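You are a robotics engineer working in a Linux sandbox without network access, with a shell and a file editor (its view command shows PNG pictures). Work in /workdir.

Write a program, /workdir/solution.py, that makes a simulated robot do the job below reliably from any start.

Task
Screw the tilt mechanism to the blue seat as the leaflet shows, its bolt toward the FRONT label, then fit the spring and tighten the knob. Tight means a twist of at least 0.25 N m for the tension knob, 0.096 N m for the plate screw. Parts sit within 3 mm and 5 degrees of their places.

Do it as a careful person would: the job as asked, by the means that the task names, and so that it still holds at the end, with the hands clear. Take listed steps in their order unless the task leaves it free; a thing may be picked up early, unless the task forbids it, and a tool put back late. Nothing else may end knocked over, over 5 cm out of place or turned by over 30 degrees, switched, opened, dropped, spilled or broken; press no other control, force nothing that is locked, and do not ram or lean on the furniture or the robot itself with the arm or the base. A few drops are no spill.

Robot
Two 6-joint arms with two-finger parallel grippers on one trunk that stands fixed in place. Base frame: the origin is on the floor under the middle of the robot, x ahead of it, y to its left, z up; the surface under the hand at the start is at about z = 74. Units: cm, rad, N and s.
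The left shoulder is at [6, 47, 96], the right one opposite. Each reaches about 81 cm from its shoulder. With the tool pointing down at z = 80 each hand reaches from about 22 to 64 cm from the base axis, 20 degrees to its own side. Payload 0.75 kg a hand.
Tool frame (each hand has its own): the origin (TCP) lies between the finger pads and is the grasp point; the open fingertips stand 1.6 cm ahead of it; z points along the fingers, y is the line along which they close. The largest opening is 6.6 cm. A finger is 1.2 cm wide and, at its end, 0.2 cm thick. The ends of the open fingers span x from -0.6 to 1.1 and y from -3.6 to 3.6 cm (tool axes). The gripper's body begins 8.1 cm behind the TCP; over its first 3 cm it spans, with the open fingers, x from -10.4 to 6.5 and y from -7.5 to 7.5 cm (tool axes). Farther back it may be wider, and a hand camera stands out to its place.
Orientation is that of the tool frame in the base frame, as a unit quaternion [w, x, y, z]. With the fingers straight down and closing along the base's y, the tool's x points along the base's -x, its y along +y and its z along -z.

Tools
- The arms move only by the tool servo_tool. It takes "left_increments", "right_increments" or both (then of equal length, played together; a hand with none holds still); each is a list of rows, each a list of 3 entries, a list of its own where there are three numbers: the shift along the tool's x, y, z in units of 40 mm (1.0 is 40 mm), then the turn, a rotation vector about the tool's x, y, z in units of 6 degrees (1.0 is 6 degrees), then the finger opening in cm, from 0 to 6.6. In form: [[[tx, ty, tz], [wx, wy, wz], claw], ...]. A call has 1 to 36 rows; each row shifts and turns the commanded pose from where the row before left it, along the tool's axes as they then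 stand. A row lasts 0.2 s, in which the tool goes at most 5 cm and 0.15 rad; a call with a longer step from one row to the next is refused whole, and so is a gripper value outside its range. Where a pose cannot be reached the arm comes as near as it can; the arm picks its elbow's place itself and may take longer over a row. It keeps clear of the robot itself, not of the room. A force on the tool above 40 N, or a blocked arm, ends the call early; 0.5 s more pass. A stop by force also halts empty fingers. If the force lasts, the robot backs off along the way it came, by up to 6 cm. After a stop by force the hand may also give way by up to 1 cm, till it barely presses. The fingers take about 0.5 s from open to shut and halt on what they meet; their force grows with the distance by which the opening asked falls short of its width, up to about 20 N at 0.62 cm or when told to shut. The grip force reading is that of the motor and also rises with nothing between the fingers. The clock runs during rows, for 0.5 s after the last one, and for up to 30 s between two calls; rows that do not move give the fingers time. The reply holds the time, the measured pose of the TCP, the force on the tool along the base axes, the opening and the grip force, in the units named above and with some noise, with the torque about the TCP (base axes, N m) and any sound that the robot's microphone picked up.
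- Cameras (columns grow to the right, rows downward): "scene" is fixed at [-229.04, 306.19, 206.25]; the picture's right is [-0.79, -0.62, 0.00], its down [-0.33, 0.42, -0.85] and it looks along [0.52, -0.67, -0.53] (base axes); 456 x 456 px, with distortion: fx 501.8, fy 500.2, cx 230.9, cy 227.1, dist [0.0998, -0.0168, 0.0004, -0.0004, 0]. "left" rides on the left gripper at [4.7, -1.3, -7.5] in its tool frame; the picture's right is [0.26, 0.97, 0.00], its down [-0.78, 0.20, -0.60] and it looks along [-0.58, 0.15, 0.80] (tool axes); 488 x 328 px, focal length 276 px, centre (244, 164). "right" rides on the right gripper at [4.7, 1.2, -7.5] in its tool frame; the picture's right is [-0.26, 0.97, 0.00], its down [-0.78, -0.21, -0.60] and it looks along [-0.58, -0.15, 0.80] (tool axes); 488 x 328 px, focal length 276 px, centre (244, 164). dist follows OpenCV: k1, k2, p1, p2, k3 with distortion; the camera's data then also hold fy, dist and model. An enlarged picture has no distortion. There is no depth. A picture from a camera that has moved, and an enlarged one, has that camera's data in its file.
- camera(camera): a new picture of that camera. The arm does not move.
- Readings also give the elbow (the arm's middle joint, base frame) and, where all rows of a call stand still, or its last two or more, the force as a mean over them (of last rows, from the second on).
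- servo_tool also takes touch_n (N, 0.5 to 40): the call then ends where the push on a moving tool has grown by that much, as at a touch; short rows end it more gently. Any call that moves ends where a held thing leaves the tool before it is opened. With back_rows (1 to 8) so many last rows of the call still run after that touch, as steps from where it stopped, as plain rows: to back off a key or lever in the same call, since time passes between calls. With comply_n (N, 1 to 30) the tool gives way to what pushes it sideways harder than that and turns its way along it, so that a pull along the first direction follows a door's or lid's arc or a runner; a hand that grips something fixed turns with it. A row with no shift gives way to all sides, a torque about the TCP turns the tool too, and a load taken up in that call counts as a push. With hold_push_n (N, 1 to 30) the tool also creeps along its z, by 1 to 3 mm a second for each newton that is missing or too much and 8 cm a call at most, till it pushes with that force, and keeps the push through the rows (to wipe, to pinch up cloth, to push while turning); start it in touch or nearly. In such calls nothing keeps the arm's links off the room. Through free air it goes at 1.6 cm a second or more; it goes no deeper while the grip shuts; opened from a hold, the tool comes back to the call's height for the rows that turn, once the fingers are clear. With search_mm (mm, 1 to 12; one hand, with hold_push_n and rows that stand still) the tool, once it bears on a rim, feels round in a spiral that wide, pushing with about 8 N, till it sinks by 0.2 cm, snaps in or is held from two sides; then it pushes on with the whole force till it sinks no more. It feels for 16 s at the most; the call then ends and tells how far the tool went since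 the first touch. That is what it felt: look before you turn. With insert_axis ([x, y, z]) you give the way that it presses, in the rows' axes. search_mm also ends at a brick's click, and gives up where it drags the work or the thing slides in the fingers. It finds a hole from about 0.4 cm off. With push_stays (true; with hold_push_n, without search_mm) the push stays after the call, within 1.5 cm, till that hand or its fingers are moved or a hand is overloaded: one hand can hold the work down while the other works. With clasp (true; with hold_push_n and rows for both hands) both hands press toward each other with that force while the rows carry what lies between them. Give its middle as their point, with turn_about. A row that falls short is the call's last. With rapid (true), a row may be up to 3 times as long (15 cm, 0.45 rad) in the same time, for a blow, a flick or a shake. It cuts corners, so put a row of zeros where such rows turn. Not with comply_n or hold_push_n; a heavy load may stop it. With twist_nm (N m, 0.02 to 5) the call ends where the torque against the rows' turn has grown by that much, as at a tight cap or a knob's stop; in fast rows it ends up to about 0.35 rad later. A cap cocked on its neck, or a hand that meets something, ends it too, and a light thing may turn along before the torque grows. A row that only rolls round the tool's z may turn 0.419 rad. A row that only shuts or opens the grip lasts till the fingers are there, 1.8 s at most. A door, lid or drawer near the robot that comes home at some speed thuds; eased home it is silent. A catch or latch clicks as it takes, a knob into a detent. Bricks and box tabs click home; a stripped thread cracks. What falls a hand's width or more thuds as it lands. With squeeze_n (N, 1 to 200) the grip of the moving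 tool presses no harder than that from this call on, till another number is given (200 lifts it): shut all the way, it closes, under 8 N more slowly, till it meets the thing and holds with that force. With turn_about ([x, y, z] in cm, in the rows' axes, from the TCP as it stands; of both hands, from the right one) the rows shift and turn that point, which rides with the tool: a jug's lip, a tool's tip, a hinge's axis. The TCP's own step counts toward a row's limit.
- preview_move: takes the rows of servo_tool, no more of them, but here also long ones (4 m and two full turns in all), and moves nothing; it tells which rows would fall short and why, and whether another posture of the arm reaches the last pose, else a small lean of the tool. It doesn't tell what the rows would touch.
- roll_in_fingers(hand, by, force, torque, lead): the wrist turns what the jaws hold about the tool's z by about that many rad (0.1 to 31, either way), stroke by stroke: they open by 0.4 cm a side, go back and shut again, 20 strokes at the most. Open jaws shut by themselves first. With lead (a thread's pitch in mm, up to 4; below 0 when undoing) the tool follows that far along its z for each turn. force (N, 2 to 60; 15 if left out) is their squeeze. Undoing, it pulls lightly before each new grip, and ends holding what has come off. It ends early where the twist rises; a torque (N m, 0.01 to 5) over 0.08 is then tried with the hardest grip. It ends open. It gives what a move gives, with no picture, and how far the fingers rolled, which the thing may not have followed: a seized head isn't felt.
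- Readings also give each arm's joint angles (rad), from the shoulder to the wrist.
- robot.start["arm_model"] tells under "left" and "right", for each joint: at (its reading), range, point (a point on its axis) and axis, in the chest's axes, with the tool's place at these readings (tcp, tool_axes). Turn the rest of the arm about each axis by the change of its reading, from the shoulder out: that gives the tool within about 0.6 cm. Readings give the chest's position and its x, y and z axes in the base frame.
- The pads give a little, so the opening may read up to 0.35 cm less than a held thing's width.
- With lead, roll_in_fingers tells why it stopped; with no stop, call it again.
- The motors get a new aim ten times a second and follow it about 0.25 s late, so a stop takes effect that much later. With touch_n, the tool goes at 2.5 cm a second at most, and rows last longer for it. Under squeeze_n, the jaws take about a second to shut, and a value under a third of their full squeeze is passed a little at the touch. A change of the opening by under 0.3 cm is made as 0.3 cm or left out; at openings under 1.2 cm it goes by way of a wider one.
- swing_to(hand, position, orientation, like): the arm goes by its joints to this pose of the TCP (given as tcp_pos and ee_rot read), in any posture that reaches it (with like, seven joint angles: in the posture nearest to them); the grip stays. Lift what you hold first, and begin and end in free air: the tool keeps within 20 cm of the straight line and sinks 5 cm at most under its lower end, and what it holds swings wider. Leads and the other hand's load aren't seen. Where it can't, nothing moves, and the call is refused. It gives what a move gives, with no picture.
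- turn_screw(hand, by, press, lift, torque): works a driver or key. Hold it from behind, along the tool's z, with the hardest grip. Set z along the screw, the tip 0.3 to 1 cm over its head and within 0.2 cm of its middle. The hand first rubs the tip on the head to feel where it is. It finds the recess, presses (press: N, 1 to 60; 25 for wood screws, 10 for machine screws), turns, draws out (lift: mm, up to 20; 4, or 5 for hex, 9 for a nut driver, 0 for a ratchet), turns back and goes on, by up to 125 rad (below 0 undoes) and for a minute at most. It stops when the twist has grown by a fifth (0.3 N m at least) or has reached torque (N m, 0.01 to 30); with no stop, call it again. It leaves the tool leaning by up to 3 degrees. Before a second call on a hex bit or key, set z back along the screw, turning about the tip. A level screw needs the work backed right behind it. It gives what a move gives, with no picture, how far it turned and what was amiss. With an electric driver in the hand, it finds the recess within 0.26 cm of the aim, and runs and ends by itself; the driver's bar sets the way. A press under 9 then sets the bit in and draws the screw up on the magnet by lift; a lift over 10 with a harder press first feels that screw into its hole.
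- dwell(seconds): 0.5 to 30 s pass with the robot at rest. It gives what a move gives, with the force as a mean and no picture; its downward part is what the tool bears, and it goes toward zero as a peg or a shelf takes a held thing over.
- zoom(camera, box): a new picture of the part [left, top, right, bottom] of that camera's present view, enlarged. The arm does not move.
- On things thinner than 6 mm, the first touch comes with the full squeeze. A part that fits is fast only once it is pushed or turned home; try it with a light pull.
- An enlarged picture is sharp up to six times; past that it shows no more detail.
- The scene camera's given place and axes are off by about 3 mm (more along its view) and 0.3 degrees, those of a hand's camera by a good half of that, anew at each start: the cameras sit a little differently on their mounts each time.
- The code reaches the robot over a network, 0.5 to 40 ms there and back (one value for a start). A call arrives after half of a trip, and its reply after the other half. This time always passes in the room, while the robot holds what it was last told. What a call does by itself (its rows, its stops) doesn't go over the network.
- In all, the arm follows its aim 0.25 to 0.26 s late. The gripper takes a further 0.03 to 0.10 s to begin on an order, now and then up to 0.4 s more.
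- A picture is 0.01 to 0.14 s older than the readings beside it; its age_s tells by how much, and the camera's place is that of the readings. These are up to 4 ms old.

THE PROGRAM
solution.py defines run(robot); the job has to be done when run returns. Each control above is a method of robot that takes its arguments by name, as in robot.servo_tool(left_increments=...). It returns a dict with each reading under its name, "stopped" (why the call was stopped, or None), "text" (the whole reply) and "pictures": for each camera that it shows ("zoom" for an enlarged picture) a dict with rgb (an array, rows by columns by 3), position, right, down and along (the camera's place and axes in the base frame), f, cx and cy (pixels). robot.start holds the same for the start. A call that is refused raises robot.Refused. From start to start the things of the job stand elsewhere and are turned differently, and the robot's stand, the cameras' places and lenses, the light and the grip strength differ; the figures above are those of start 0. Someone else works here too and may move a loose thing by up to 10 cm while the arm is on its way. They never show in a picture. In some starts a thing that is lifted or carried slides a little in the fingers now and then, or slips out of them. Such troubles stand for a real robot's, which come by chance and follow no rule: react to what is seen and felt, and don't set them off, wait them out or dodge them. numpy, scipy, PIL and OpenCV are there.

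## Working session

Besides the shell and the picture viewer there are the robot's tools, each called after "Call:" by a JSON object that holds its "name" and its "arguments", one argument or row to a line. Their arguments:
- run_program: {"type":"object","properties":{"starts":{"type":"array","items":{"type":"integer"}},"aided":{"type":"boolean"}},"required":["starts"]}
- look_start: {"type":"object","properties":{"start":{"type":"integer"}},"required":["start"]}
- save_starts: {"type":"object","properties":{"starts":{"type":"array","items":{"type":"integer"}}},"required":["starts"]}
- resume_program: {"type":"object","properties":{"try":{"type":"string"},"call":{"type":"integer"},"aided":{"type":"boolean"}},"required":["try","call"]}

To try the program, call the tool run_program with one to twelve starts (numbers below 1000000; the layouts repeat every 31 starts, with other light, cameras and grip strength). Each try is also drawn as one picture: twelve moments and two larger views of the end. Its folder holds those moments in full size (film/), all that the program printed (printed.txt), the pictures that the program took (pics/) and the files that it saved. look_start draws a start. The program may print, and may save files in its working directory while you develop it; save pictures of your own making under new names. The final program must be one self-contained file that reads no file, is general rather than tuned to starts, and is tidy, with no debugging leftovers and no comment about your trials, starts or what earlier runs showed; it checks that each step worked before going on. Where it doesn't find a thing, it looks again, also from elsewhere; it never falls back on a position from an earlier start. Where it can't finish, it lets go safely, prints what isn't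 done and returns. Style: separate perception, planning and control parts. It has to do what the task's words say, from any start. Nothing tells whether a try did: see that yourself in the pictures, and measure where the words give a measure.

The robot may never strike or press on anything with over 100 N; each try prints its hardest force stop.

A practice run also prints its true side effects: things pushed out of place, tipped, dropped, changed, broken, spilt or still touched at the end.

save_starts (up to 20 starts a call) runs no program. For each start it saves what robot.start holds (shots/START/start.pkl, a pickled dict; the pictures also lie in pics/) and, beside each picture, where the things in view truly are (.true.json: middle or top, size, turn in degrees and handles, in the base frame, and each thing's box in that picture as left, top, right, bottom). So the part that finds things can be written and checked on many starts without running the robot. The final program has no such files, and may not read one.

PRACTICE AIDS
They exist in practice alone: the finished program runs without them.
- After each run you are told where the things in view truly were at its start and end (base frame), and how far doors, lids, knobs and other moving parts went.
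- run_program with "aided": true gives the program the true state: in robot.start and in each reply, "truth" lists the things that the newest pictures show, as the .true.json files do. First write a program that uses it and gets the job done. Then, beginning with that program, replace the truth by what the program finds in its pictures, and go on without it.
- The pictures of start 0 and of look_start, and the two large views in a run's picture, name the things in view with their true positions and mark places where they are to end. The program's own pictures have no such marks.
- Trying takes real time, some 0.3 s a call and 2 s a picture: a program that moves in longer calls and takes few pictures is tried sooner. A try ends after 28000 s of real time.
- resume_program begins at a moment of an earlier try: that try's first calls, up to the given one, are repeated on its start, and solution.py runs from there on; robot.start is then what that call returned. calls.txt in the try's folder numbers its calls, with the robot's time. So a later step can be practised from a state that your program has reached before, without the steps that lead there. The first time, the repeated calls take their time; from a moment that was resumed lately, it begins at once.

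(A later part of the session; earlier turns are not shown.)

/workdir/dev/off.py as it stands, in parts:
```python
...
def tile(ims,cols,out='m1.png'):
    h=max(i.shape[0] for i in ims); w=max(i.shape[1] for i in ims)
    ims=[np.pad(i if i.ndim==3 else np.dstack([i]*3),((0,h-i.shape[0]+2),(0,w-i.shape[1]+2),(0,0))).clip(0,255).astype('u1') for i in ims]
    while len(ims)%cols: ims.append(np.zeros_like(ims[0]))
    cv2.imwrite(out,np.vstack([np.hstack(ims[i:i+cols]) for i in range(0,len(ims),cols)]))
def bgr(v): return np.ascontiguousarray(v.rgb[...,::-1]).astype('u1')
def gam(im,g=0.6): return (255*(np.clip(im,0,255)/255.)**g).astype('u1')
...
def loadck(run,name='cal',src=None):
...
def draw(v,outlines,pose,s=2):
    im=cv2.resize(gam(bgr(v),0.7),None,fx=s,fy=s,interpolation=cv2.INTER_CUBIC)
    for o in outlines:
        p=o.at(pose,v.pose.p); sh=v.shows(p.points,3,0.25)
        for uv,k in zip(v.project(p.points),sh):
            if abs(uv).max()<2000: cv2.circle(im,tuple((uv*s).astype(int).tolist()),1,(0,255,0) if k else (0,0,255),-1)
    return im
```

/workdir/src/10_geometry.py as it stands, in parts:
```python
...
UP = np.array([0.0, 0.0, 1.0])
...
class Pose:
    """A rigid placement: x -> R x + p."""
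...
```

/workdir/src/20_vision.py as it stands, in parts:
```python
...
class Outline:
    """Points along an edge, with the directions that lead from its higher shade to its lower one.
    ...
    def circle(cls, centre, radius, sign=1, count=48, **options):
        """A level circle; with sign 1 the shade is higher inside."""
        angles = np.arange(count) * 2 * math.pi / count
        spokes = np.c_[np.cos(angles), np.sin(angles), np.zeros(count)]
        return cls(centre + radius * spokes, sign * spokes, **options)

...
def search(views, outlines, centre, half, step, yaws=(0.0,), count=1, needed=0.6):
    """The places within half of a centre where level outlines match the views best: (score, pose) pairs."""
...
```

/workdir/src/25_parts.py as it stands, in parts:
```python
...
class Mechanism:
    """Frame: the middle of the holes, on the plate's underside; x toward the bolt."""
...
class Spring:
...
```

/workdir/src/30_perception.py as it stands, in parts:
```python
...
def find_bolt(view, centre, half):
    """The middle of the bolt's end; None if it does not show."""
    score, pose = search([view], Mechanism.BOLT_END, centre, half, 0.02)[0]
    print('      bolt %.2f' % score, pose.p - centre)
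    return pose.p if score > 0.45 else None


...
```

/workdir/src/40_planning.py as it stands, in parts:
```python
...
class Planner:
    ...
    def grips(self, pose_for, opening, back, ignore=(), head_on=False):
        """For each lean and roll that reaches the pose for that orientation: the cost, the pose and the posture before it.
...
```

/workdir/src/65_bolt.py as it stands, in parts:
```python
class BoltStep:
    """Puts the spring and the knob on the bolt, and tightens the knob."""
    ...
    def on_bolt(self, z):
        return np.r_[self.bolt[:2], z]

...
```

```bash
cd /workdir; ls runs/071_start0/pics | grep png | tail -40 | tr '\n' ' '; sed -n 800,830p runs/071_start0/calls.txt | cut -c1-100; cat dev/off.py; cat dev/rec2.py
```

```text
862_zoom.png 866_right.png 870_right.png 873_right.png 878_right.png 886_right.png 891_right.png 895_right.png 899_right.png 904_right.png 908_right.png 912_right.png 916_right.png 922_right.png 927_right.png 931_right.png 937_right.png 941_right.png 946_right.png 951_right.png 955_right.png 959_right.png 967_right.png 971_right.png 974_right.png 977_right.png 800 830.8 s servo_tool
801 832.5 s servo_tool
802 833.5 s dwell
803 835.5 s swing_to
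804 837.5 s swing_to
805 838.5 s dwell
806 838.5 s zoom
807 840.8 s servo_tool
808 842.9 s swing_to
809 843.9 s dwell
810 843.9 s camera
811 846.7 s swing_to
812 849.1 s swing_to
813 850.1 s dwell
814 850.1 s camera
815 851.5 s swing_to
816 852.5 s dwell
817 852.5 s camera
818 854.8 s swing_to
819 857.1 s swing_to
820 859.4 s swing_to
821 860.4 s dwell
822 860.4 s camera
823 862.5 s servo_tool
824 864.5 s swing_to
825 866.1 s swing_to
826 867.9 s swing_to
827 869.6 s swing_to
828 870.6 s dwell
829 870.7 s camera
830 872.9 s swing_to
import glob,sys
for f_ in sorted(glob.glob('/workdir/src/[1-6]*.py')): exec(compile(open(f_).read(),f_,'exec'))
exec(open('/workdir/dev/rec2.py').read())
def load(run,cal=None):
    L=pickle.load(open(run+'/log.pkl','rb')); st=L[0][2]
    A={h:Arm(h,st) for h in ('left','right')}
    if cal:
        for h in A: A[h].calibrate(cal[h])
    last=st; out={}; prev=st
    for i,(n,kw,o) in enumerate(L):
        if 'left_tcp_pos' in o and n not in ('camera','zoom'): prev=last; last=o
        if n in('camera','zoom') and kw['camera']!='scene':
            h=kw['camera']; pic=list(o['pictures'].values())[0]
            v=View(A[h],A[h].joints_of(last),last[h+'_finger_gap'],pic); v.reply=o; v.last=last; v.prev=prev; v.i=i; v.pic=pic; out[i]=v
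    return out,L,A
def tri(obs):
    A=np.zeros((3,3)); b=np.zeros(3)
    for v,uv in obs:
        d=unit(v.rays(uv)); M=np.eye(3)-np.outer(d,d); A+=M; b+=M@v.pose.p
    P=np.linalg.solve(A,b); return P,[round(norm(v.project(P)-uv),1) for v,uv in obs]
def ortho(v,F,z,xr,yr,s=30):
    xs=np.arange(xr[0],xr[1],1/s); ys=np.arange(yr[1],yr[0],-1/s); X,Y=np.meshgrid(xs,ys)
    return v.sample(F(np.dstack([X,Y,np.full_like(X,z)])))[...,::-1].clip(0,255).astype('u1')
def tile(ims,cols,out='m1.png'):
    h=max(i.shape[0] for i in ims); w=max(i.shape[1] for i in ims)
    ims=[np.pad(i if i.ndim==3 else np.dstack([i]*3),((0,h-i.shape[0]+2),(0,w-i.shape[1]+2),(0,0))).clip(0,255).astype('u1') for i in ims]
    while len(ims)%cols: ims.append(np.zeros_like(ims[0]))
    cv2.imwrite(out,np.vstack([np.hstack(ims[i:i+cols]) for i in range(0,len(ims),cols)]))
def bgr(v): return np.ascontiguousarray(v.rgb[...,::-1]).astype('u1')
def gam(im,g=0.6): return (255*(np.clip(im,0,255)/255.)**g).astype('u1')
def loadcal(run):
    c=pickle.load(open(run+'/cal.pkl','rb')); V,L,A=load(run,c); return V,L,A,Pose(*c['seat']),c['n']

class _RB:
    def __init__(s,st): s.start=st; s.base=0; s.Refused=Exception
def loadck(run,name='cal',src=None):
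    L=pickle.load(open(run+'/log.pkl','rb')); J=restore(_RB(L[-1][2] if 'left_tcp_pos' in L[-1][2] else L[0][2]),open((src or run)+'/'+name+'.ck','rb').read())
    A={'left':J.left.arm,'right':J.right.arm}; last=L[0][2]; V={}
    base=0 if 'arm_model' in L[0][2] and L[0][2]['t']==0 else pickle.load(open((src or run)+'/'+name+'.ck','rb'))[0]
    for i,(n,kw,o) in enumerate(L):
        if 'left_tcp_pos' in o and n not in ('camera','zoom'): last=o
        if n in('camera','zoom') and kw['camera']!='scene':
            h=kw['camera']; oh='left' if h=='right' else 'right'; pic=list(o['pictures'].values())[0]
            b=Body(A[oh]); b.opening=last[oh+'_finger_gap']; c,r=b.spheres(A[oh].joints_of(last))
            v=View(A[h],A[h].joints_of(last),last[h+'_finger_gap'],pic,(c[0],r)); v.reply=o; v.last=last; v.i=i+base; V[i+base]=v
    return J,V,{i+base:l for i,l in enumerate(L)}
def draw(v,outlines,pose,s=2):
    im=cv2.resize(gam(bgr(v),0.7),None,fx=s,fy=s,interpolation=cv2.INTER_CUBIC)
    for o in outlines:
        p=o.at(pose,v.pose.p); sh=v.shows(p.points,3,0.25)
        for uv,k in zip(v.project(p.points),sh):
            if abs(uv).max()<2000: cv2.circle(im,tuple((uv*s).astype(int).tolist()),1,(0,255,0) if k else (0,0,255),-1)
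    return im
import pickle,time
np.set_printoptions(precision=3, suppress=True, linewidth=170)
class Rec:
    def __init__(s, robot):
        s.base = 0; s._r = robot; s.start = robot.start; s.Refused = robot.Refused; s.log = [('start', {}, robot.start)]; s.t0=time.time()
    def __getattr__(s, name):
        def f(**kw):
            try: o = getattr(s._r, name)(**kw)
            except s.Refused as e:
                print('REFUSED',name,str(e)[:150]); raise
            s.log.append((name, kw, o)); return o
        return f
    def save(s): pickle.dump(s.log, open('log.pkl', 'wb')); print('real %.0f s, %d calls'%(time.time()-s.t0,len(s.log)))
CAL={4:{'left': [0.01401, -0.00215, -0.00964, -0.04375, -0.00688, -0.02042, -0.00768, -0.11561, -0.05139, 0.00386, 0.00635, 0.0669, 0.04458, 0.06517, -0.00172, 0.00097, 1e-05], 'right': [0.00781, 0.00171, -0.00201, -0.02454, -0.01719, -0.00305, -0.00291, 0.1145, -0.04471, -0.00158, -0.00147, 0.16434, 0.15966, 0.01816, -0.00291, -0.00055, -0.00013]},
8:{'left': [-0.00342, 0.00643, 0.00664, -0.00038, -0.01755, 0.06659, -0.00189, 0.03259, 0.06862, -0.0007, -0.0085, -0.04134, -0.15075, 0.11043, -0.00192, 0.0006, -7e-05], 'right': [-0.00108, 0.00014, 0.00035, 0.01371, -0.02479, 0.0022, -0.00523, -0.03483, -0.03796, 0.00101, -0.00035, 0.22588, 0.05596, -0.46636, 0.00058, 0.00087, 1e-05]}}
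def truth(o,name): return [t for t in o.get('truth',[]) if name in t['name']]
def notes(o): return [l[:150] for l in o['text'].split('\n') if not any(l.startswith(k) for k in ('t:','left_','right_','chest','head pan','left joints','right joints','stops so far','stopped in'))]
def tr(o,*names):
    for t in o.get('truth',[]):
        if any(n in t['name'] for n in names): print('     ',t['name'][:22],t['centre'],'yaw',t.get('yaw'),'tilt',t.get('tilt'),t.get('now',''))
def sayt(rb,H,tip=(0,0,0),tag=''):
    o=H.link.reading; P=H.pose
    print('#%d'%(len(rb.log)-1),'t%.1f'%o['t'],tag,H.name[0],P(tip).round(2),'F',o.get(H.name+'_mean force',o[H.name+'_force']),'T',o[H.name+'_torque'],'gap',H.gap,o['stopped'] or '',notes(o) or '')
import io,base64,zlib
def ckpt(rb,J,name):
    J.link.call('dwell',seconds=0.5)
    class P(pickle.Pickler):
        def persistent_id(s,o):
            if o is rb: return 'robot'
            if o is J.link.reading: return 'reading'
            if isinstance(o,type) and globals().get(o.__name__) is o and o.__module__==Pose.__module__: return o.__name__
            if isinstance(o,View): return 'None'
    for h in (J.left,J.right): h._joints=None,None
    b=io.BytesIO(); P(b).dump(J); n=len(rb.log)-1+rb.base
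    pickle.dump((n,b.getvalue()),open(name+'.ck','wb')); print('checkpoint',name,'call',n,'t',J.link.reading['t'],'cpu %.0f'%time.process_time())
def restore(rb,blob=None):
    n,b=pickle.loads(blob or zlib.decompress(base64.b64decode(CKPT if not isinstance(CKPT,dict) else CKPT[min(CKPT,key=lambda t:abs(t-rb.start["t"]))])))
    class U(pickle.Unpickler):
        def persistent_load(s,k): return rb if k=='robot' else rb.start if k=='reading' else None if k=='None' else globals()[k]
    rb.base=n; J=U(io.BytesIO(b)).load()
    for h in (J.left,J.right): h.body.__dict__.setdefault('weight',0.0)
    J.set_seat(J.seat); J.__dict__.setdefault('heads',[None]*4)
    return J
import traceback
def guarded(robot,body):
    rb=Rec(robot); import builtins; f=open('o.txt','w')
    globals()['print']=lambda *a: builtins.print('#%d'%(len(rb.log)-1+rb.base),*a,file=f,flush=True)
    try: body(rb,restore(rb) if 'CKPT' in globals() else Bench(rb))
    except Exception as e:
        print(traceback.format_exc()); builtins.print(repr(e)[:300])
    finally: rb.save(); f.close()
_restore=restore
def restore(rb,blob=None):
    J=_restore(rb,blob); J.obstacles['wall']=[Box([-50,-300,0],[300,-61,300])]
    for h in (J.left,J.right): h.__dict__.setdefault('lag',np.zeros(6)); h.__dict__.setdefault('origin',h.command); h.__dict__.setdefault('pivot',None); J.link.__dict__.setdefault('clicks',0)
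    return J
```

```bash
cd /workdir; cat > t40.py <<'E'
exec(open('dev/off.py').read())
J,V,L=loadck('runs/071_start0','driver','runs/070_start0')
print(list(V))
ims=[]
v=V[806]; spot=J.places[Mechanism](Mechanism.BOLT)
p=find_bolt(v,spot,0.6)
ims.append(draw(v,Mechanism.BOLT_END,Pose(p),1))
ims.append(gam(bgr(v),0.7))
for k in (810,829):
    v=V[k]; ims.append(draw(v,Spring.EDGES,J.places[Spring],1))
    print(search([v],Spring.EDGES,J.places[Spring].p,1.5,0.12,[0],2,0.25)[0][0])
tile(ims,2)
E
python t40.py; cat src/40_planning.py
```

```text
[806, 810, 814, 817, 822, 829, 834, 838, 842, 847, 851, 855, 859, 865, 869, 873, 879, 883, 888, 893, 897, 901, 908, 912, 915, 918]
      bolt 0.55 [-0.12 -0.04  0.  ]
0.3616412878036499
0.31799376010894775

# ======================================================================================
# Planning
# ======================================================================================

class Box:
    """An obstacle: the span from low to high in some frame."""

    def __init__(self, low, high, frame=Pose()):
        self.centre = frame(np.add(low, high) / 2)
        self.R = frame.R
        self.half = np.subtract(high, low) / 2

    def distance(self, points):
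        d = np.abs((points - self.centre) @ self.R) - self.half
        return np.linalg.norm(np.maximum(d, 0), axis=-1) + np.minimum(d.max(-1), 0)

    def blocks(self, eye, points):
        """Which lines of sight from the eye to the points pass through the box."""
        a = (eye - self.centre) @ self.R
        d = (np.atleast_2d(points) - eye) @ self.R + 1e-9
        t0, t1 = (-self.half - a) / d, (self.half - a) / d
        return np.maximum(np.minimum(t0, t1).max(-1), 0) < np.minimum(np.maximum(t0, t1).min(-1), 0.97)


class Body:
    """Spheres (x, y, z, radius) that cover an arm, its gripper and what that holds."""

    FINGERTIP = [(0.0, 0.1, 1.0, 0.7), (0.1, 0.3, -0.5, 1.1)]
    FINGER = [(0.2, 0.7, -2.5, 1.7), (-1.3, 1.2, -5.0, 1.7), (1.9, 1.2, -5.0, 1.7)]
    PALM = ([(x, y, -8.4, 1.8) for x in (-1.1, 1.1) for y in (-6.3, -3.2, 0.0, 3.2, 6.3)]
            + [(-1.2, 0, -11.5, 3.7), (-6.0, 0, -12.0, 2.9), (-9.3, 0, -11.4, 3.2), (-1.0, 0, -15.5, 3.5)])
    ALONG = np.linspace(0.0, 1.0, 8)[:, None]

    def __init__(self, arm):
        self.arm = arm
        self.opening = 6.6
        self.load = np.zeros((0, 4))
        self.weight = 0.0

    def overloaded(self, postures):
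        """For each posture, whether the load on the shoulder is such that it can only hold or sink."""
        elbow, wrist, R = self.arm.links(postures)
        out = np.linalg.norm((wrist - self.arm.shoulder)[:, :2], axis=1, keepdims=True)
        out = (wrist - self.arm.shoulder) * [1, 1, 0] / out
        elbow, wrist, tool = ((v * out).sum(1) for v in (elbow - self.arm.shoulder, wrist - self.arm.shoulder, R[:, :, 2]))
        return 8.2 * elbow + 10.1 * wrist + 66 * tool + 1.12 * self.weight * (wrist + self.arm.hand * tool) > 1025

    def hand_spheres(self, tips, load):
        fingers = [(x, side * (y + self.opening / 2), z, r) for side in (-1, 1)
                   for x, y, z, r in self.FINGER + (self.FINGERTIP if tips else [])]
        camera = [(3.3, 1.2 * self.arm.side, -8.6, 1.0), (5.3, 1.2 * self.arm.side, -8.0, 1.4)]
        return np.vstack([fingers, self.PALM, camera] + ([self.load] if tips and load else []))

    def spheres(self, postures, tips=True, load=True):
        """Centres (posture, sphere, xyz) and radii: eight on the forearm, eight on the upper arm, then the hand."""
        elbow, wrist, R = self.arm.links(postures)
        hand = self.hand_spheres(tips, load)
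        centres = np.concatenate([
            wrist[:, None] + self.ALONG * (elbow - wrist)[:, None],
            elbow[:, None] + 0.7 * self.ALONG * (self.arm.shoulder - elbow)[:, None],
            wrist[:, None] + (hand[:, :3] + [0, 0, self.arm.hand]) @ R.transpose(0, 2, 1)], axis=1)
        return centres, np.r_[[3.4] * 8, [4.5] * 8, hand[:, 3]]


class Planner:
    """Finds postures and paths for one arm among the obstacles and the other arm."""

    MARGIN = 2.0
    LEVER = np.array([50.0, 55.0, 45.0, 16.0, 24.0, 13.0])
    STYLES = [(0, 0), (15, 0), (15, 180), (27, 0), (27, 180), (38, 0), (46, 0), (52, 0), (56, 0)]
    AZIMUTHS = (0, 10, -10, 25, -25, 45, -45, 70, -70, 100, -100, 135, -135, 180)
    TRUNK = Box([-30, -60, 0], [12, 60, 99]), Box([-30, -18, 0], [12, 18, 190])

    def __init__(self, body, obstacles):
        """obstacles maps names to lists of boxes."""
        self.body = body
        self.arm = body.arm
        self.obstacles = obstacles
        self.other = None
        self.random = np.random.default_rng(0)

    def clearance(self, postures, ignore=(), tips=True):
        """For each posture, the least distance to anything that it should not touch."""
        centres, radii = self.body.spheres(postures, tips)
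        hand, sizes = centres[:, 16:], radii[16:]
        gaps = [box.distance(centres) - radii for name, boxes in self.obstacles.items()
                if name not in ignore for box in boxes]
        gaps += [box.distance(hand) - sizes for box in self.TRUNK]
        gaps.append(self.gaps(hand, sizes, centres[:, 3:16], radii[3:16]) + 1.5)
        if "other arm" not in ignore:
            gaps.append(self.gaps(centres, radii, *self.other.body.spheres(self.other.q)) - 0.5)
        return np.min([gap.min(1) for gap in gaps], axis=0)

    @staticmethod
    def gaps(a, ra, b, rb):
        square = (a * a).sum(-1)[..., None] + (b * b).sum(-1)[:, None] - 2 * a @ b.transpose(0, 2, 1)
        return (np.sqrt(np.maximum(square, 0)) - rb).min(-1) - ra

    def strain(self, q):
        """How awkward a posture is: stretched, near a joint's end, or with the wrist nearly straight."""
        room = np.minimum(q - Arm.LOW, Arm.HIGH - q)
        return (np.sum(np.maximum(0.3 - room, 0)) * 6 + max(0.35 - abs(q[4]), 0) * 8
                + max(0.65 - q[2], 0) * 5 + max(q[2] - 2.3, 0) * 2)

    def distance(self, a, b):
        return np.linalg.norm((a - b) * self.LEVER, axis=-1)

    def line(self, start, goal, step=2.0):
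        """Postures along a straight line from a posture to a pose; None if a part is out of reach."""
        begin = self.arm.tool(start)
        count = max(1, math.ceil(max(norm(goal.p - begin.p), 20 * norm(log_rot(goal.R @ begin.R.T))) / step))
        path = [start]
        for i in range(1, count + 1):
            q = self.arm.solve(begin.toward(goal, i / count), path[-1], 0.02)
            if q is None or np.abs(q - path[-1]).max() > 0.7:
                return None
            path.append(q)
        return path

    def vantages(self, target, distance, slant, count, ignore=(), margin=3.0):
        """Random free postures whose camera looks at a target from a range of distances and of angles to the vertical."""
        found = []
        for _ in range(60 * count):
            turns = self.random.uniform([-math.pi, slant[0], -math.pi], [math.pi, slant[1], math.pi])
            R = leaning(*turns)
            sight = R @ unit(np.r_[self.random.normal(size=2) * [0.1, 0.15] + [0, -0.1], 1.0])
            camera = Pose(target - sight * self.random.uniform(*distance), R)
            found += [q for q in self.arm.postures(camera @ self.arm.mount.inverse(), 0.1) if abs(q[4]) > 0.15]
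            if len(found) >= 3 * count:
                break
        found = np.array(found).reshape(-1, 6)
        return list(found[self.clearance(found, ignore) > margin]) if len(found) else []

    def in_sight(self, q, points, ignore=(), border=12):
        """Which points the camera would show at a posture, with nothing in the way."""
        view = View(self.arm, q, self.body.opening, spheres=self.other.cover())
        seen, eye = view.shows(points, border, 0.5), view.pose.p
        for name, boxes in self.obstacles.items():
            for box in boxes if name not in ignore else ():
                seen &= ~box.blocks(eye, points)
        return seen

    def in_order(self, start, postures):
        """The postures, each time going on to the nearest."""
        left, ordered = list(postures), [start]
        while left:
            ordered.append(left.pop(int(self.distance(np.array(left), ordered[-1]).argmin())))
        return ordered[1:]

    def leg(self, a, b, steady):
        """Close-set postures from a to b: a straight joint move, or one that keeps the hand's tilt."""
        count = 2 + int(self.distance(a, b) / 2.0)
        return self.arm.between(a, b, count + 1) if steady else np.linspace(a, b, count)

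    def route(self, start, goal, steady=False, ignore=(), rounds=500):
        """The corners of a free path between two postures, or None."""
        ends = np.array([start, goal])
        at_ends = self.clearance(ends, ignore)

        def free(a, b, sense=1):
            """How far one gets from a toward b (with sense -1: in coming from there); None if nowhere."""
            steps = self.leg(a, b, steady)
            if steps is None:
                return None
            near_ends = (at_ends - 0.3 + 0.12 * self.distance(steps[:, None], ends)).min(1)
            good = self.clearance(steps, ignore) >= np.minimum(self.MARGIN, near_ends)
            good[1:] &= (sense * np.diff(steps[:, 1]) > -0.001) | ~self.body.overloaded(steps[1:])
            return b if good.all() else steps[good.argmin() - 2] if good.argmin() > 3 else None

        if steady and start[4] * goal[4] < 0:
            return None
        path = [start, goal] if free(start, goal) is goal else self._grow(start, goal, free, steady, rounds)
        return path and self._shorten(path, free, steady)

    def _sample(self, anchor, steady):
        """A random posture round another one, likelier above it and nearer to the robot."""
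        if not steady and self.body.overloaded(anchor)[0] and self.random.random() < 0.7:
            return np.clip(anchor + self.random.normal(size=6) * [0.1, 0, 0.25, 0.7, 0.7, 0.7], Arm.LOW + 0.05, Arm.HIGH - 0.05)
        pose = self.arm.tool(anchor)
        while True:
            wide = self.random.random()
            turn = rot_z(self.random.normal() * 1.5 * wide)
            if not steady:
                turn = turn @ exp_rot(self.random.normal(size=3) * 0.6 * wide)
            shift = (self.random.normal(size=3) * [16, 22, 9] + [-4, 0, 10]) * wide + 2 * UP
            found = [q for q in self.arm.postures(Pose(pose.p + shift, turn @ pose.R))
                     if not steady or q[4] * anchor[4] > 0]
            if found:
                return found[self.random.integers(len(found))]

    def _grow(self, start, goal, free, steady, rounds):
        """Grows a tree from each end until they meet."""
        trees = [[(start, None)], [(goal, None)]]

        def reach(tree, target):
            index = int(self.distance(np.array([q for q, _ in tree]), target).argmin())
            reached = free(tree[index][0], target, 1 if tree is trees[0] else -1)
            if reached is not None:
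                tree.append((reached, index))
            return reached

        for turn in range(rounds):
            one, other = trees[turn % 2], trees[1 - turn % 2]
            anchors = trees[self.random.integers(2)]
            reached = reach(one, self._sample(anchors[int(len(anchors) * self.random.random() ** 2)][0], steady))
            if reached is not None and reach(other, reached) is reached:
                halves = []
                for tree in trees:
                    halves.append([tree[-1]])
                    while halves[-1][-1][1] is not None:
                        halves[-1].append(tree[halves[-1][-1][1]])
                return [q for q, _ in halves[0][::-1] + halves[1][1:]]
        return None

    def _shorten(self, path, free, steady):
        def without_detours(path):
            kept = [0]
            while kept[-1] < len(path) - 1:
                kept.append(next(j for j in range(len(path) - 1, kept[-1], -1)
                                 if j == kept[-1] + 1 or free(path[kept[-1]], path[j]) is path[j]))
            return [path[i] for i in kept]

        path = without_detours(path)
        for _ in range(14 * (len(path) - 2)):
            i = self.random.integers(1, len(path) - 1)
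            side = self.leg(path[i], path[i + self.random.choice([-1, 1])], steady)
            across = self.leg(path[i - 1], path[i + 1], steady)
            if across is not None:
                side = self.leg(path[i], across[self.random.integers(len(across))], steady)
            moved = None if side is None else side[len(side) // 3]
            if moved is not None and free(path[i - 1], moved) is moved and free(moved, path[i + 1]) is path[i + 1]:
                path[i] = moved
        return without_detours(path)

    def grips(self, pose_for, opening, back, ignore=(), head_on=False):
        """For each lean and roll that reaches the pose for that orientation: the cost, the pose and the posture before it.

        The hand comes from back cm above, or, head on, from that far back along its fingers.
        """
        found, kept, self.body.opening = {}, self.body.opening, opening
        bearing = self.arm.bearing(pose_for(DOWN).p)
        for (lean, roll), azimuth in itertools.product(self.STYLES, self.AZIMUTHS):
            pose = pose_for(leaning(bearing + deg(azimuth), deg(lean), deg(roll)))
            for strain, q, before in self.stands(pose, pose.R[:, 2] if head_on else -UP, back, (*ignore, "other arm"))[:1]:
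                cost = strain + (lean / 45) ** 2 + 0.1 * np.abs(q[3:]).sum()
                if cost < found.get((lean, roll), (math.inf,))[0]:
                    found[lean, roll] = cost, pose, before
        self.body.opening = kept
        return found

    @staticmethod
    def pair(takes, puts):
        """Of grips for taking and for putting, the cheapest two of one style, each as (pose, posture before); or None."""
        style = min(takes.keys() & puts.keys(), key=lambda style: takes[style][0] + puts[style][0], default=None)
        return style and (takes[style][1:], puts[style][1:])

    def stroke(self, point, ignore=()):
        """Postures 5 degrees apart for the longest clockwise turn of the tool about the vertical through a point."""
        best, bearing = (0.0, []), self.arm.bearing(point)
        for lean in (0, 20, 30, 40, 48, 55, 62):
            run = []
            for azimuth in range(160, -161, -5):
                found = [q for q in self.arm.postures(Pose(point, leaning(bearing + deg(azimuth), deg(lean))), 0.08)
                         if q[4] > 0.15 and q[2] > 0.5 and self.clearance([q], ignore)[0] > 1.2]
                run = run + found if run and found and np.abs(found[0] - run[-1]).max() < 0.5 else found
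                best = max(best, (len(run) * (1 - lean / 250), run), key=lambda option: option[0])
        return best[1]

    def stands(self, pose, way, back, ignore=(), margin=0.5):
        """The postures for a pose that the hand can come up to along a way: (strain, posture, posture back cm before)."""
        found = []
        for q in self.arm.postures(pose, 0.04):
            path = self.line(q, pose.shifted(-back * np.asarray(way))) if q[2] > 0.42 and abs(q[4]) > 0.12 else None
            if path is not None and path[-1][2] > 0.3 and self.clearance(path, ignore, tips=False).min() > margin:
                found.append((max(self.strain(path[0]), self.strain(path[-1])), q, path[-1]))
        return sorted(found, key=lambda stand: stand[0])
```

View /workdir/m1.png

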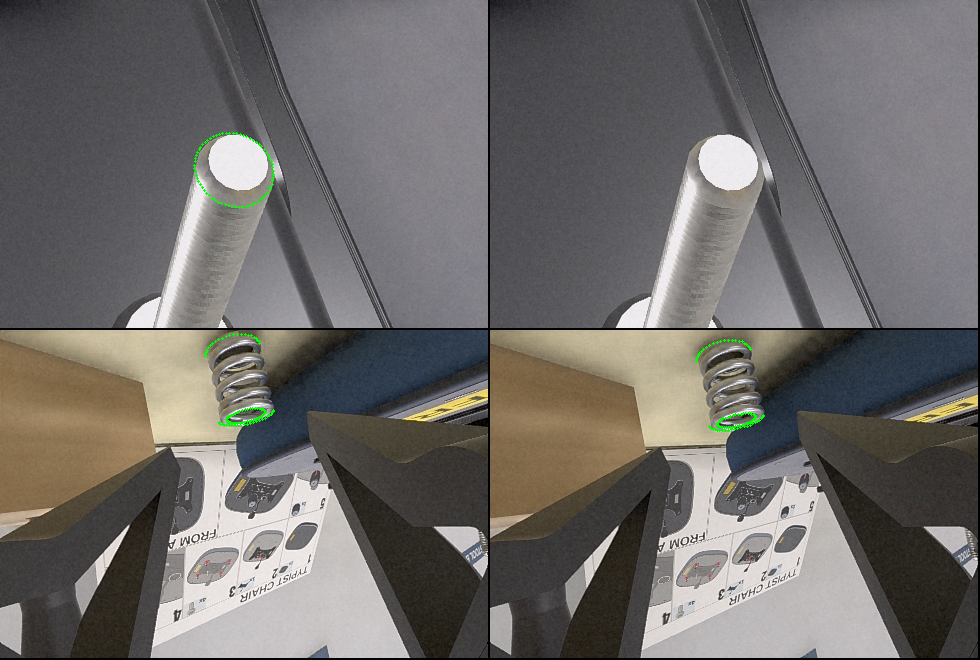

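```bash
cd /workdir; cat > t41.py <<'E'
exec(open('dev/off.py').read())
J,V,L=loadck('runs/071_start0','driver','runs/070_start0')
v=V[806]; spot=J.places[Mechanism](Mechanism.BOLT)
for r in np.arange(0.26,0.34,0.01):
    s,p=search([v],[Outline.circle([0,0,0],r,count=70,glossy=True)],spot,0.6,0.02)[0]; print('%.2f %.2f'%(r,s),p.p-spot)
for dz in (0.08,0.1,0.12,0.15,0.2,0.25):
    s,p=search([v],[Outline.circle([0,0,0],0.3,count=70,glossy=True),Outline.circle([0,0,-dz],0.4,count=40,glossy=True)],spot,0.6,0.02)[0]; print('%.2f %.2f'%(dz,s),p.p-spot)
B=BoltStep(J); B.bolt=spot
pl=J.right.planner
for kind in (Spring,Knob):
    foot,seated=J.places[kind].p,B.on_bolt(kind.SEATED)
    takes=pl.grips(lambda R: Pose(foot + kind.GRIP * UP, R), kind.OPENING, 7.5, [kind.NAME], head_on=True)
    puts=pl.grips(lambda R: Pose(seated + kind.GRIP * UP, R), kind.OPENING, B.bolt[2] + 2 - seated[2], [Spring.NAME])
    print({k:round(v[0],2) for k,v in takes.items()}); print({k:round(v[0],2) for k,v in puts.items()})
E
python t41.py; cat src/10_geometry.py | sed -n 1,247p
```

```text
0.26 0.69 [-0.06  0.02  0.  ]
0.27 0.82 [-0.06  0.02  0.  ]
0.28 0.94 [-0.06  0.02  0.  ]
0.29 0.96 [-0.06  0.02  0.  ]
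0.30 0.97 [-0.06  0.02  0.  ]
0.31 0.96 [-0.06  0.02  0.  ]
0.32 0.92 [-0.06  0.04  0.  ]
0.33 0.85 [-0.06  0.04  0.  ]
0.34 0.71 [-0.1   0.04  0.  ]
0.08 0.74 [-0.06  0.    0.  ]
0.10 0.76 [-0.06  0.02  0.  ]
0.12 0.79 [-0.06  0.02  0.  ]
0.15 0.81 [-0.06  0.02  0.  ]
0.20 0.82 [-0.06  0.04  0.  ]
0.25 0.80 [-0.04  0.04  0.  ]
{(0, 0): np.float64(0.23), (38, 0): np.float64(2.49), (46, 0): np.float64(2.05), (52, 0): np.float64(1.46), (56, 0): np.float64(1.67)}
{(15, 0): np.float64(0.24), (15, 180): np.float64(0.78), (27, 0): np.float64(0.45), (27, 180): np.float64(0.72), (38, 0): np.float64(0.77), (46, 0): np.float64(1.31), (52, 0): np.float64(1.67), (56, 0): np.float64(1.93)}
{(0, 0): np.float64(0.09), (15, 0): np.float64(0.16), (15, 180): np.float64(0.29), (27, 0): np.float64(0.68), (27, 180): np.float64(0.56), (38, 0): np.float64(1.14), (46, 0): np.float64(1.51), (52, 0): np.float64(1.81), (56, 0): np.float64(2.04)}
{(15, 0): np.float64(0.28), (15, 180): np.float64(0.98), (27, 0): np.float64(0.46), (27, 180): np.float64(0.72), (38, 0): np.float64(0.78), (46, 0): np.float64(1.26), (52, 0): np.float64(1.64), (56, 0): np.float64(1.9)}
import itertools
import math

import cv2
import numpy as np
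from scipy.optimize import least_squares, nnls
from scipy.spatial import ConvexHull
from scipy.spatial.transform import Rotation

# ======================================================================================
# Geometry and arm kinematics (cm, rad)
# ======================================================================================

UP = np.array([0.0, 0.0, 1.0])
DOWN = np.diag([-1.0, 1.0, -1.0])
deg = math.radians


class Failure(Exception):
    """A step could not be done."""


def rot_x(a):
    c, s = math.cos(a), math.sin(a)
    return np.array([[1.0, 0, 0], [0, c, -s], [0, s, c]])


def rot_y(a):
    c, s = math.cos(a), math.sin(a)
    return np.array([[c, 0, s], [0, 1.0, 0], [-s, 0, c]])


def rot_z(a):
    c, s = math.cos(a), math.sin(a)
    return np.array([[c, -s, 0], [s, c, 0], [0, 0, 1.0]])


def exp_rot(v):
    return cv2.Rodrigues(np.asarray(v, float).reshape(3, 1))[0]


def log_rot(R):
    return Rotation.from_matrix(R).as_rotvec()


def nearest_rotation(M):
    u, _, vt = np.linalg.svd(M)
    return u @ vt


def unit(v):
    return np.asarray(v, float) / np.linalg.norm(v)


def norm(v):
    return float(np.linalg.norm(v))


def wrap(a, period=2 * math.pi):
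    return (a + period / 2) % period - period / 2


def turn_between(a, b):
    """The shortest rotation that takes direction a to direction b."""
    a, b = unit(a), unit(b)
    axis = np.cross(a, b)
    return exp_rot(axis / max(norm(axis), 1e-12) * math.atan2(norm(axis), a @ b))


class Pose:
    """A rigid placement: x -> R x + p."""

    def __init__(self, p=(0.0, 0.0, 0.0), R=None):
        self.p = np.array(p, float)
        self.R = np.eye(3) if R is None else np.array(R, float)

    def __call__(self, points):
        return np.asarray(points, float) @ self.R.T + self.p

    def __matmul__(self, other):
        return Pose(self(other.p), self.R @ other.R)

    def inverse(self):
        return Pose(-self.R.T @ self.p, self.R.T)

    def shifted(self, offset):
        return Pose(self.p + np.asarray(offset, float), self.R)

    def nudged(self, v):
        """Shifted by v[:3] and turned about its own origin by the rotation vector v[3:]."""
        return Pose(self.p + v[:3], exp_rot(v[3:6]) @ self.R)

    def turned_about(self, point, R):
        return Pose(point + R @ (self.p - point), R @ self.R)

    def toward(self, other, share):
        return self.nudged(np.r_[other.p - self.p, log_rot(other.R @ self.R.T)] * share)

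    @property
    def yaw(self):
        return math.atan2(self.R[1, 0], self.R[0, 0])


def leaning(azimuth, lean, roll=0.0):
    """A tool orientation: leaned from straight down toward an azimuth, then rolled about its z."""
    return rot_z(azimuth) @ rot_y(-lean) @ DOWN @ rot_z(roll)


class Arm:
    """One arm. Joint vectors are motor readings; the calibration maps them to true poses."""

    LOW = np.array([-3.054, -1.815, 0.035, -3.054, -1.833, -3.054])
    HIGH = np.array([3.054, 1.222, 3.107, 3.054, 2.199, 3.054])
    # Spread of the calibration: joint zeros, shift and tilt of the base, shift and turn of the camera.
    SPREAD = np.array([0.015, 0.01, 0.01, 0.03, 0.03, 0.05, 0.15, 0.15, 0.2] + [0.006] * 2 + [0.22] * 3 + [0.003] * 3)

    def __init__(self, name, start):
        model = start["arm_model"][name]
        points = np.array(model["point"])
        self.name = name
        self.side = 1.0 if name == "right" else -1.0
        self.shoulder = np.round(points[1] + start["chest position"], 1)
        self.upper = np.array([5.96, 0.0, 30.0])
        self.fore = 30.0
        self.hand = 19.97
        s = self.side
        self.nominal_mount = Pose([4.714, 1.25 * s, -7.51], nearest_rotation(
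            [[-0.2563 * s, -0.7760, -0.5764], [0.9666, -0.2057 * s, -0.1529 * s], [0.0, -0.5963, 0.8028]]))
        self.calibrate(np.zeros(len(self.SPREAD)))

    def calibrate(self, values):
        self.values = np.array(values)
        self.zero = self.values[:6]
        tilt = exp_rot([values[9], values[10], 0.0])
        self.base = Pose(self.shoulder + values[6:9] - tilt @ self.shoulder, tilt)
        self.mount = self.nominal_mount.nudged(self.values[11:17])

    def chain(self, q):
        """Nominal tool pose, a point on each joint's axis, and the axes."""
        s = self.side
        R1 = rot_z(s * q[0])
        R2 = R1 @ rot_y(q[1])
        R3 = R2 @ rot_y(q[2])
        R4 = R3 @ rot_z(s * q[3])
        R5 = R4 @ rot_y(q[4])
        R6 = R5 @ rot_z(s * q[5])
        elbow = self.shoulder + R2 @ self.upper
        wrist = elbow + R3[:, 2] * self.fore
        points = np.array([self.shoulder, self.shoulder, elbow, wrist, wrist, wrist])
        axes = np.array([s * UP, R1[:, 1], R1[:, 1], s * R3[:, 2], R4[:, 1], s * R5[:, 2]])
        return Pose(wrist + R6[:, 2] * self.hand, R6), points, axes

    def links(self, postures):
        """For many postures at once: true elbows, wrists and tool orientations."""
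        q = np.atleast_2d(postures) + self.zero
        s = self.side
        upper = Rotation.from_euler("ZY", np.c_[s * q[:, 0], q[:, 1]]).as_matrix()
        fore = Rotation.from_euler("ZY", np.c_[s * q[:, 0], q[:, 1] + q[:, 2]]).as_matrix()
        tool = fore @ Rotation.from_euler("ZYZ", q[:, 3:] * [s, 1, s]).as_matrix()
        elbow = self.shoulder + upper @ self.upper
        return self.base(elbow), self.base(elbow + fore[:, :, 2] * self.fore), self.base.R @ tool

    def tool(self, q):
        return self.base @ self.chain(q + self.zero)[0]

    def bearing(self, point):
        """The azimuth in which a point lies from the shoulder."""
        return math.atan2(point[1] - self.shoulder[1], point[0] - self.shoulder[0])

    def camera(self, q):
        return self.tool(q) @ self.mount

    def jacobian(self, q, point=(0.0, 0.0, 0.0)):
        pose, points, axes = self.chain(q)
        return np.vstack([np.cross(axes, pose(point) - points).T, axes.T])

    def weight(self, q):
        """The torque (N m) that the arm's own weight puts on each joint."""
        pose, points, axes = self.chain(q)
        parts = (0.3 * points[1] + 0.7 * points[2], 7.8, 2), ((points[2] + points[3]) / 2, 5.4, 3), \
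            (pose([-0.5, 0, -11]), 7.4, 6)
        return sum((np.cross(place - points, -newtons * UP) * axes).sum(1) * (np.arange(6) < joints)
                   for place, newtons, joints in parts) / 100

    def joints_of(self, reply):
        """The joint readings, sharpened by the finer reading of the tool's pose."""
        q = np.delete(np.array(reply[self.name + "_joint angles"], float), 2)
        w, x, y, z = reply[self.name + "_ee_rot"]
        pose, J = self.chain(q)[0], self.jacobian(q)
        turn = log_rot(Rotation.from_quat([x, y, z, w]).as_matrix() @ pose.R.T)
        A = np.vstack([J[:3] / 0.012, J[3:] / 0.0008, np.eye(6) / 0.0006])
        b = np.r_[(reply[self.name + "_tcp_pos"] - pose.p) / 0.012, turn / 0.0008, np.zeros(6)]
        return q + np.linalg.lstsq(A, b, rcond=None)[0]

    def postures(self, pose, margin=0.05):
        """The elbow-up joint vectors that put the tool at a true pose."""
        pose = self.base.inverse() @ pose
        d = pose.p - pose.R[:, 2] * self.hand - self.shoulder
        length, offset = norm(self.upper), math.atan2(self.upper[0], self.upper[2])
        c = (d @ d - length ** 2 - self.fore ** 2) / (2 * length * self.fore)
        if abs(c) >= 1:
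            return []
        bend, pan = math.acos(c), math.atan2(d[1], d[0])
        lift = (math.atan2(math.hypot(d[0], d[1]), d[2]) - offset
                - math.atan2(self.fore * math.sin(bend), length + self.fore * c))
        M = (rot_z(pan) @ rot_y(lift + bend + offset)).T @ pose.R
        found = []
        for k in (1.0, -1.0):
            q = np.array([self.side * pan, lift, bend + offset,
                          self.side * math.atan2(k * M[1, 2], k * M[0, 2]),
                          k * math.acos(min(1.0, max(-1.0, M[2, 2]))),
                          self.side * math.atan2(k * M[2, 1], -k * M[2, 0])])
            if (q > self.LOW + margin).all() and (q < self.HIGH - margin).all():
                found.append(q - self.zero)
        return found

    def between(self, a, b, count):
        """Postures from a to b on which the tool turns evenly about one axis; None if the wrist cannot follow."""
        path = np.linspace(a, b, count) + self.zero
        begin, end = self.chain(path[0])[0].R, self.chain(path[-1])[0].R
        tool = Rotation.from_rotvec(np.outer(np.linspace(0, 1, count), log_rot(end @ begin.T))).as_matrix() @ begin
        fore = Rotation.from_euler("ZY", np.c_[self.side * path[:, 0], path[:, 1] + path[:, 2]]).as_matrix()
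        M, k = fore.transpose(0, 2, 1) @ tool, math.copysign(1.0, path[0, 4])
        path[:, 3] = self.side * np.arctan2(k * M[:, 1, 2], k * M[:, 0, 2])
        path[:, 4] = k * np.arccos(M[:, 2, 2].clip(-1, 1))
        path[:, 5] = self.side * np.arctan2(k * M[:, 2, 1], -k * M[:, 2, 0])
        path -= self.zero
        smooth = np.abs(np.diff(path, axis=0)).max() < 0.5 and norm(path[-1] - b) < 0.01
        return path if smooth and (path > self.LOW + 0.02).all() and (path < self.HIGH - 0.02).all() else None

    def without_shoulder(self, q, pose, point, swivel):
        """A posture with the shoulder's lift as in q, in which a point of the tool lies as in a pose.

        The tool tilts as little as needed, or, with swivel, turns about the vertical instead.
        """
        weights = np.array([1.0, 1.0, 1.0, 20.0, 20.0, 0.3]) if swivel else np.array([1.0, 1.0, 1.0, 1.0, 1.0, 1.0])
        for _ in range(12):
            now = self.tool(q)
            miss = np.r_[pose(point) - now(point), log_rot(pose.R @ now.R.T)] * weights
            change = np.insert(np.linalg.lstsq(np.delete(self.jacobian(q, point), 1, 1) * weights[:, None], miss, rcond=None)[0], 1, 0.0)
            q = q + change * min(1.0, 0.1 / (np.abs(change).max() + 1e-9))
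        return q

    def solve(self, pose, near, margin=0.05):
        """The posture for a pose that lies nearest to another one, or None."""
        return min(self.postures(pose, margin), key=lambda q: norm(q - near), default=None)
```

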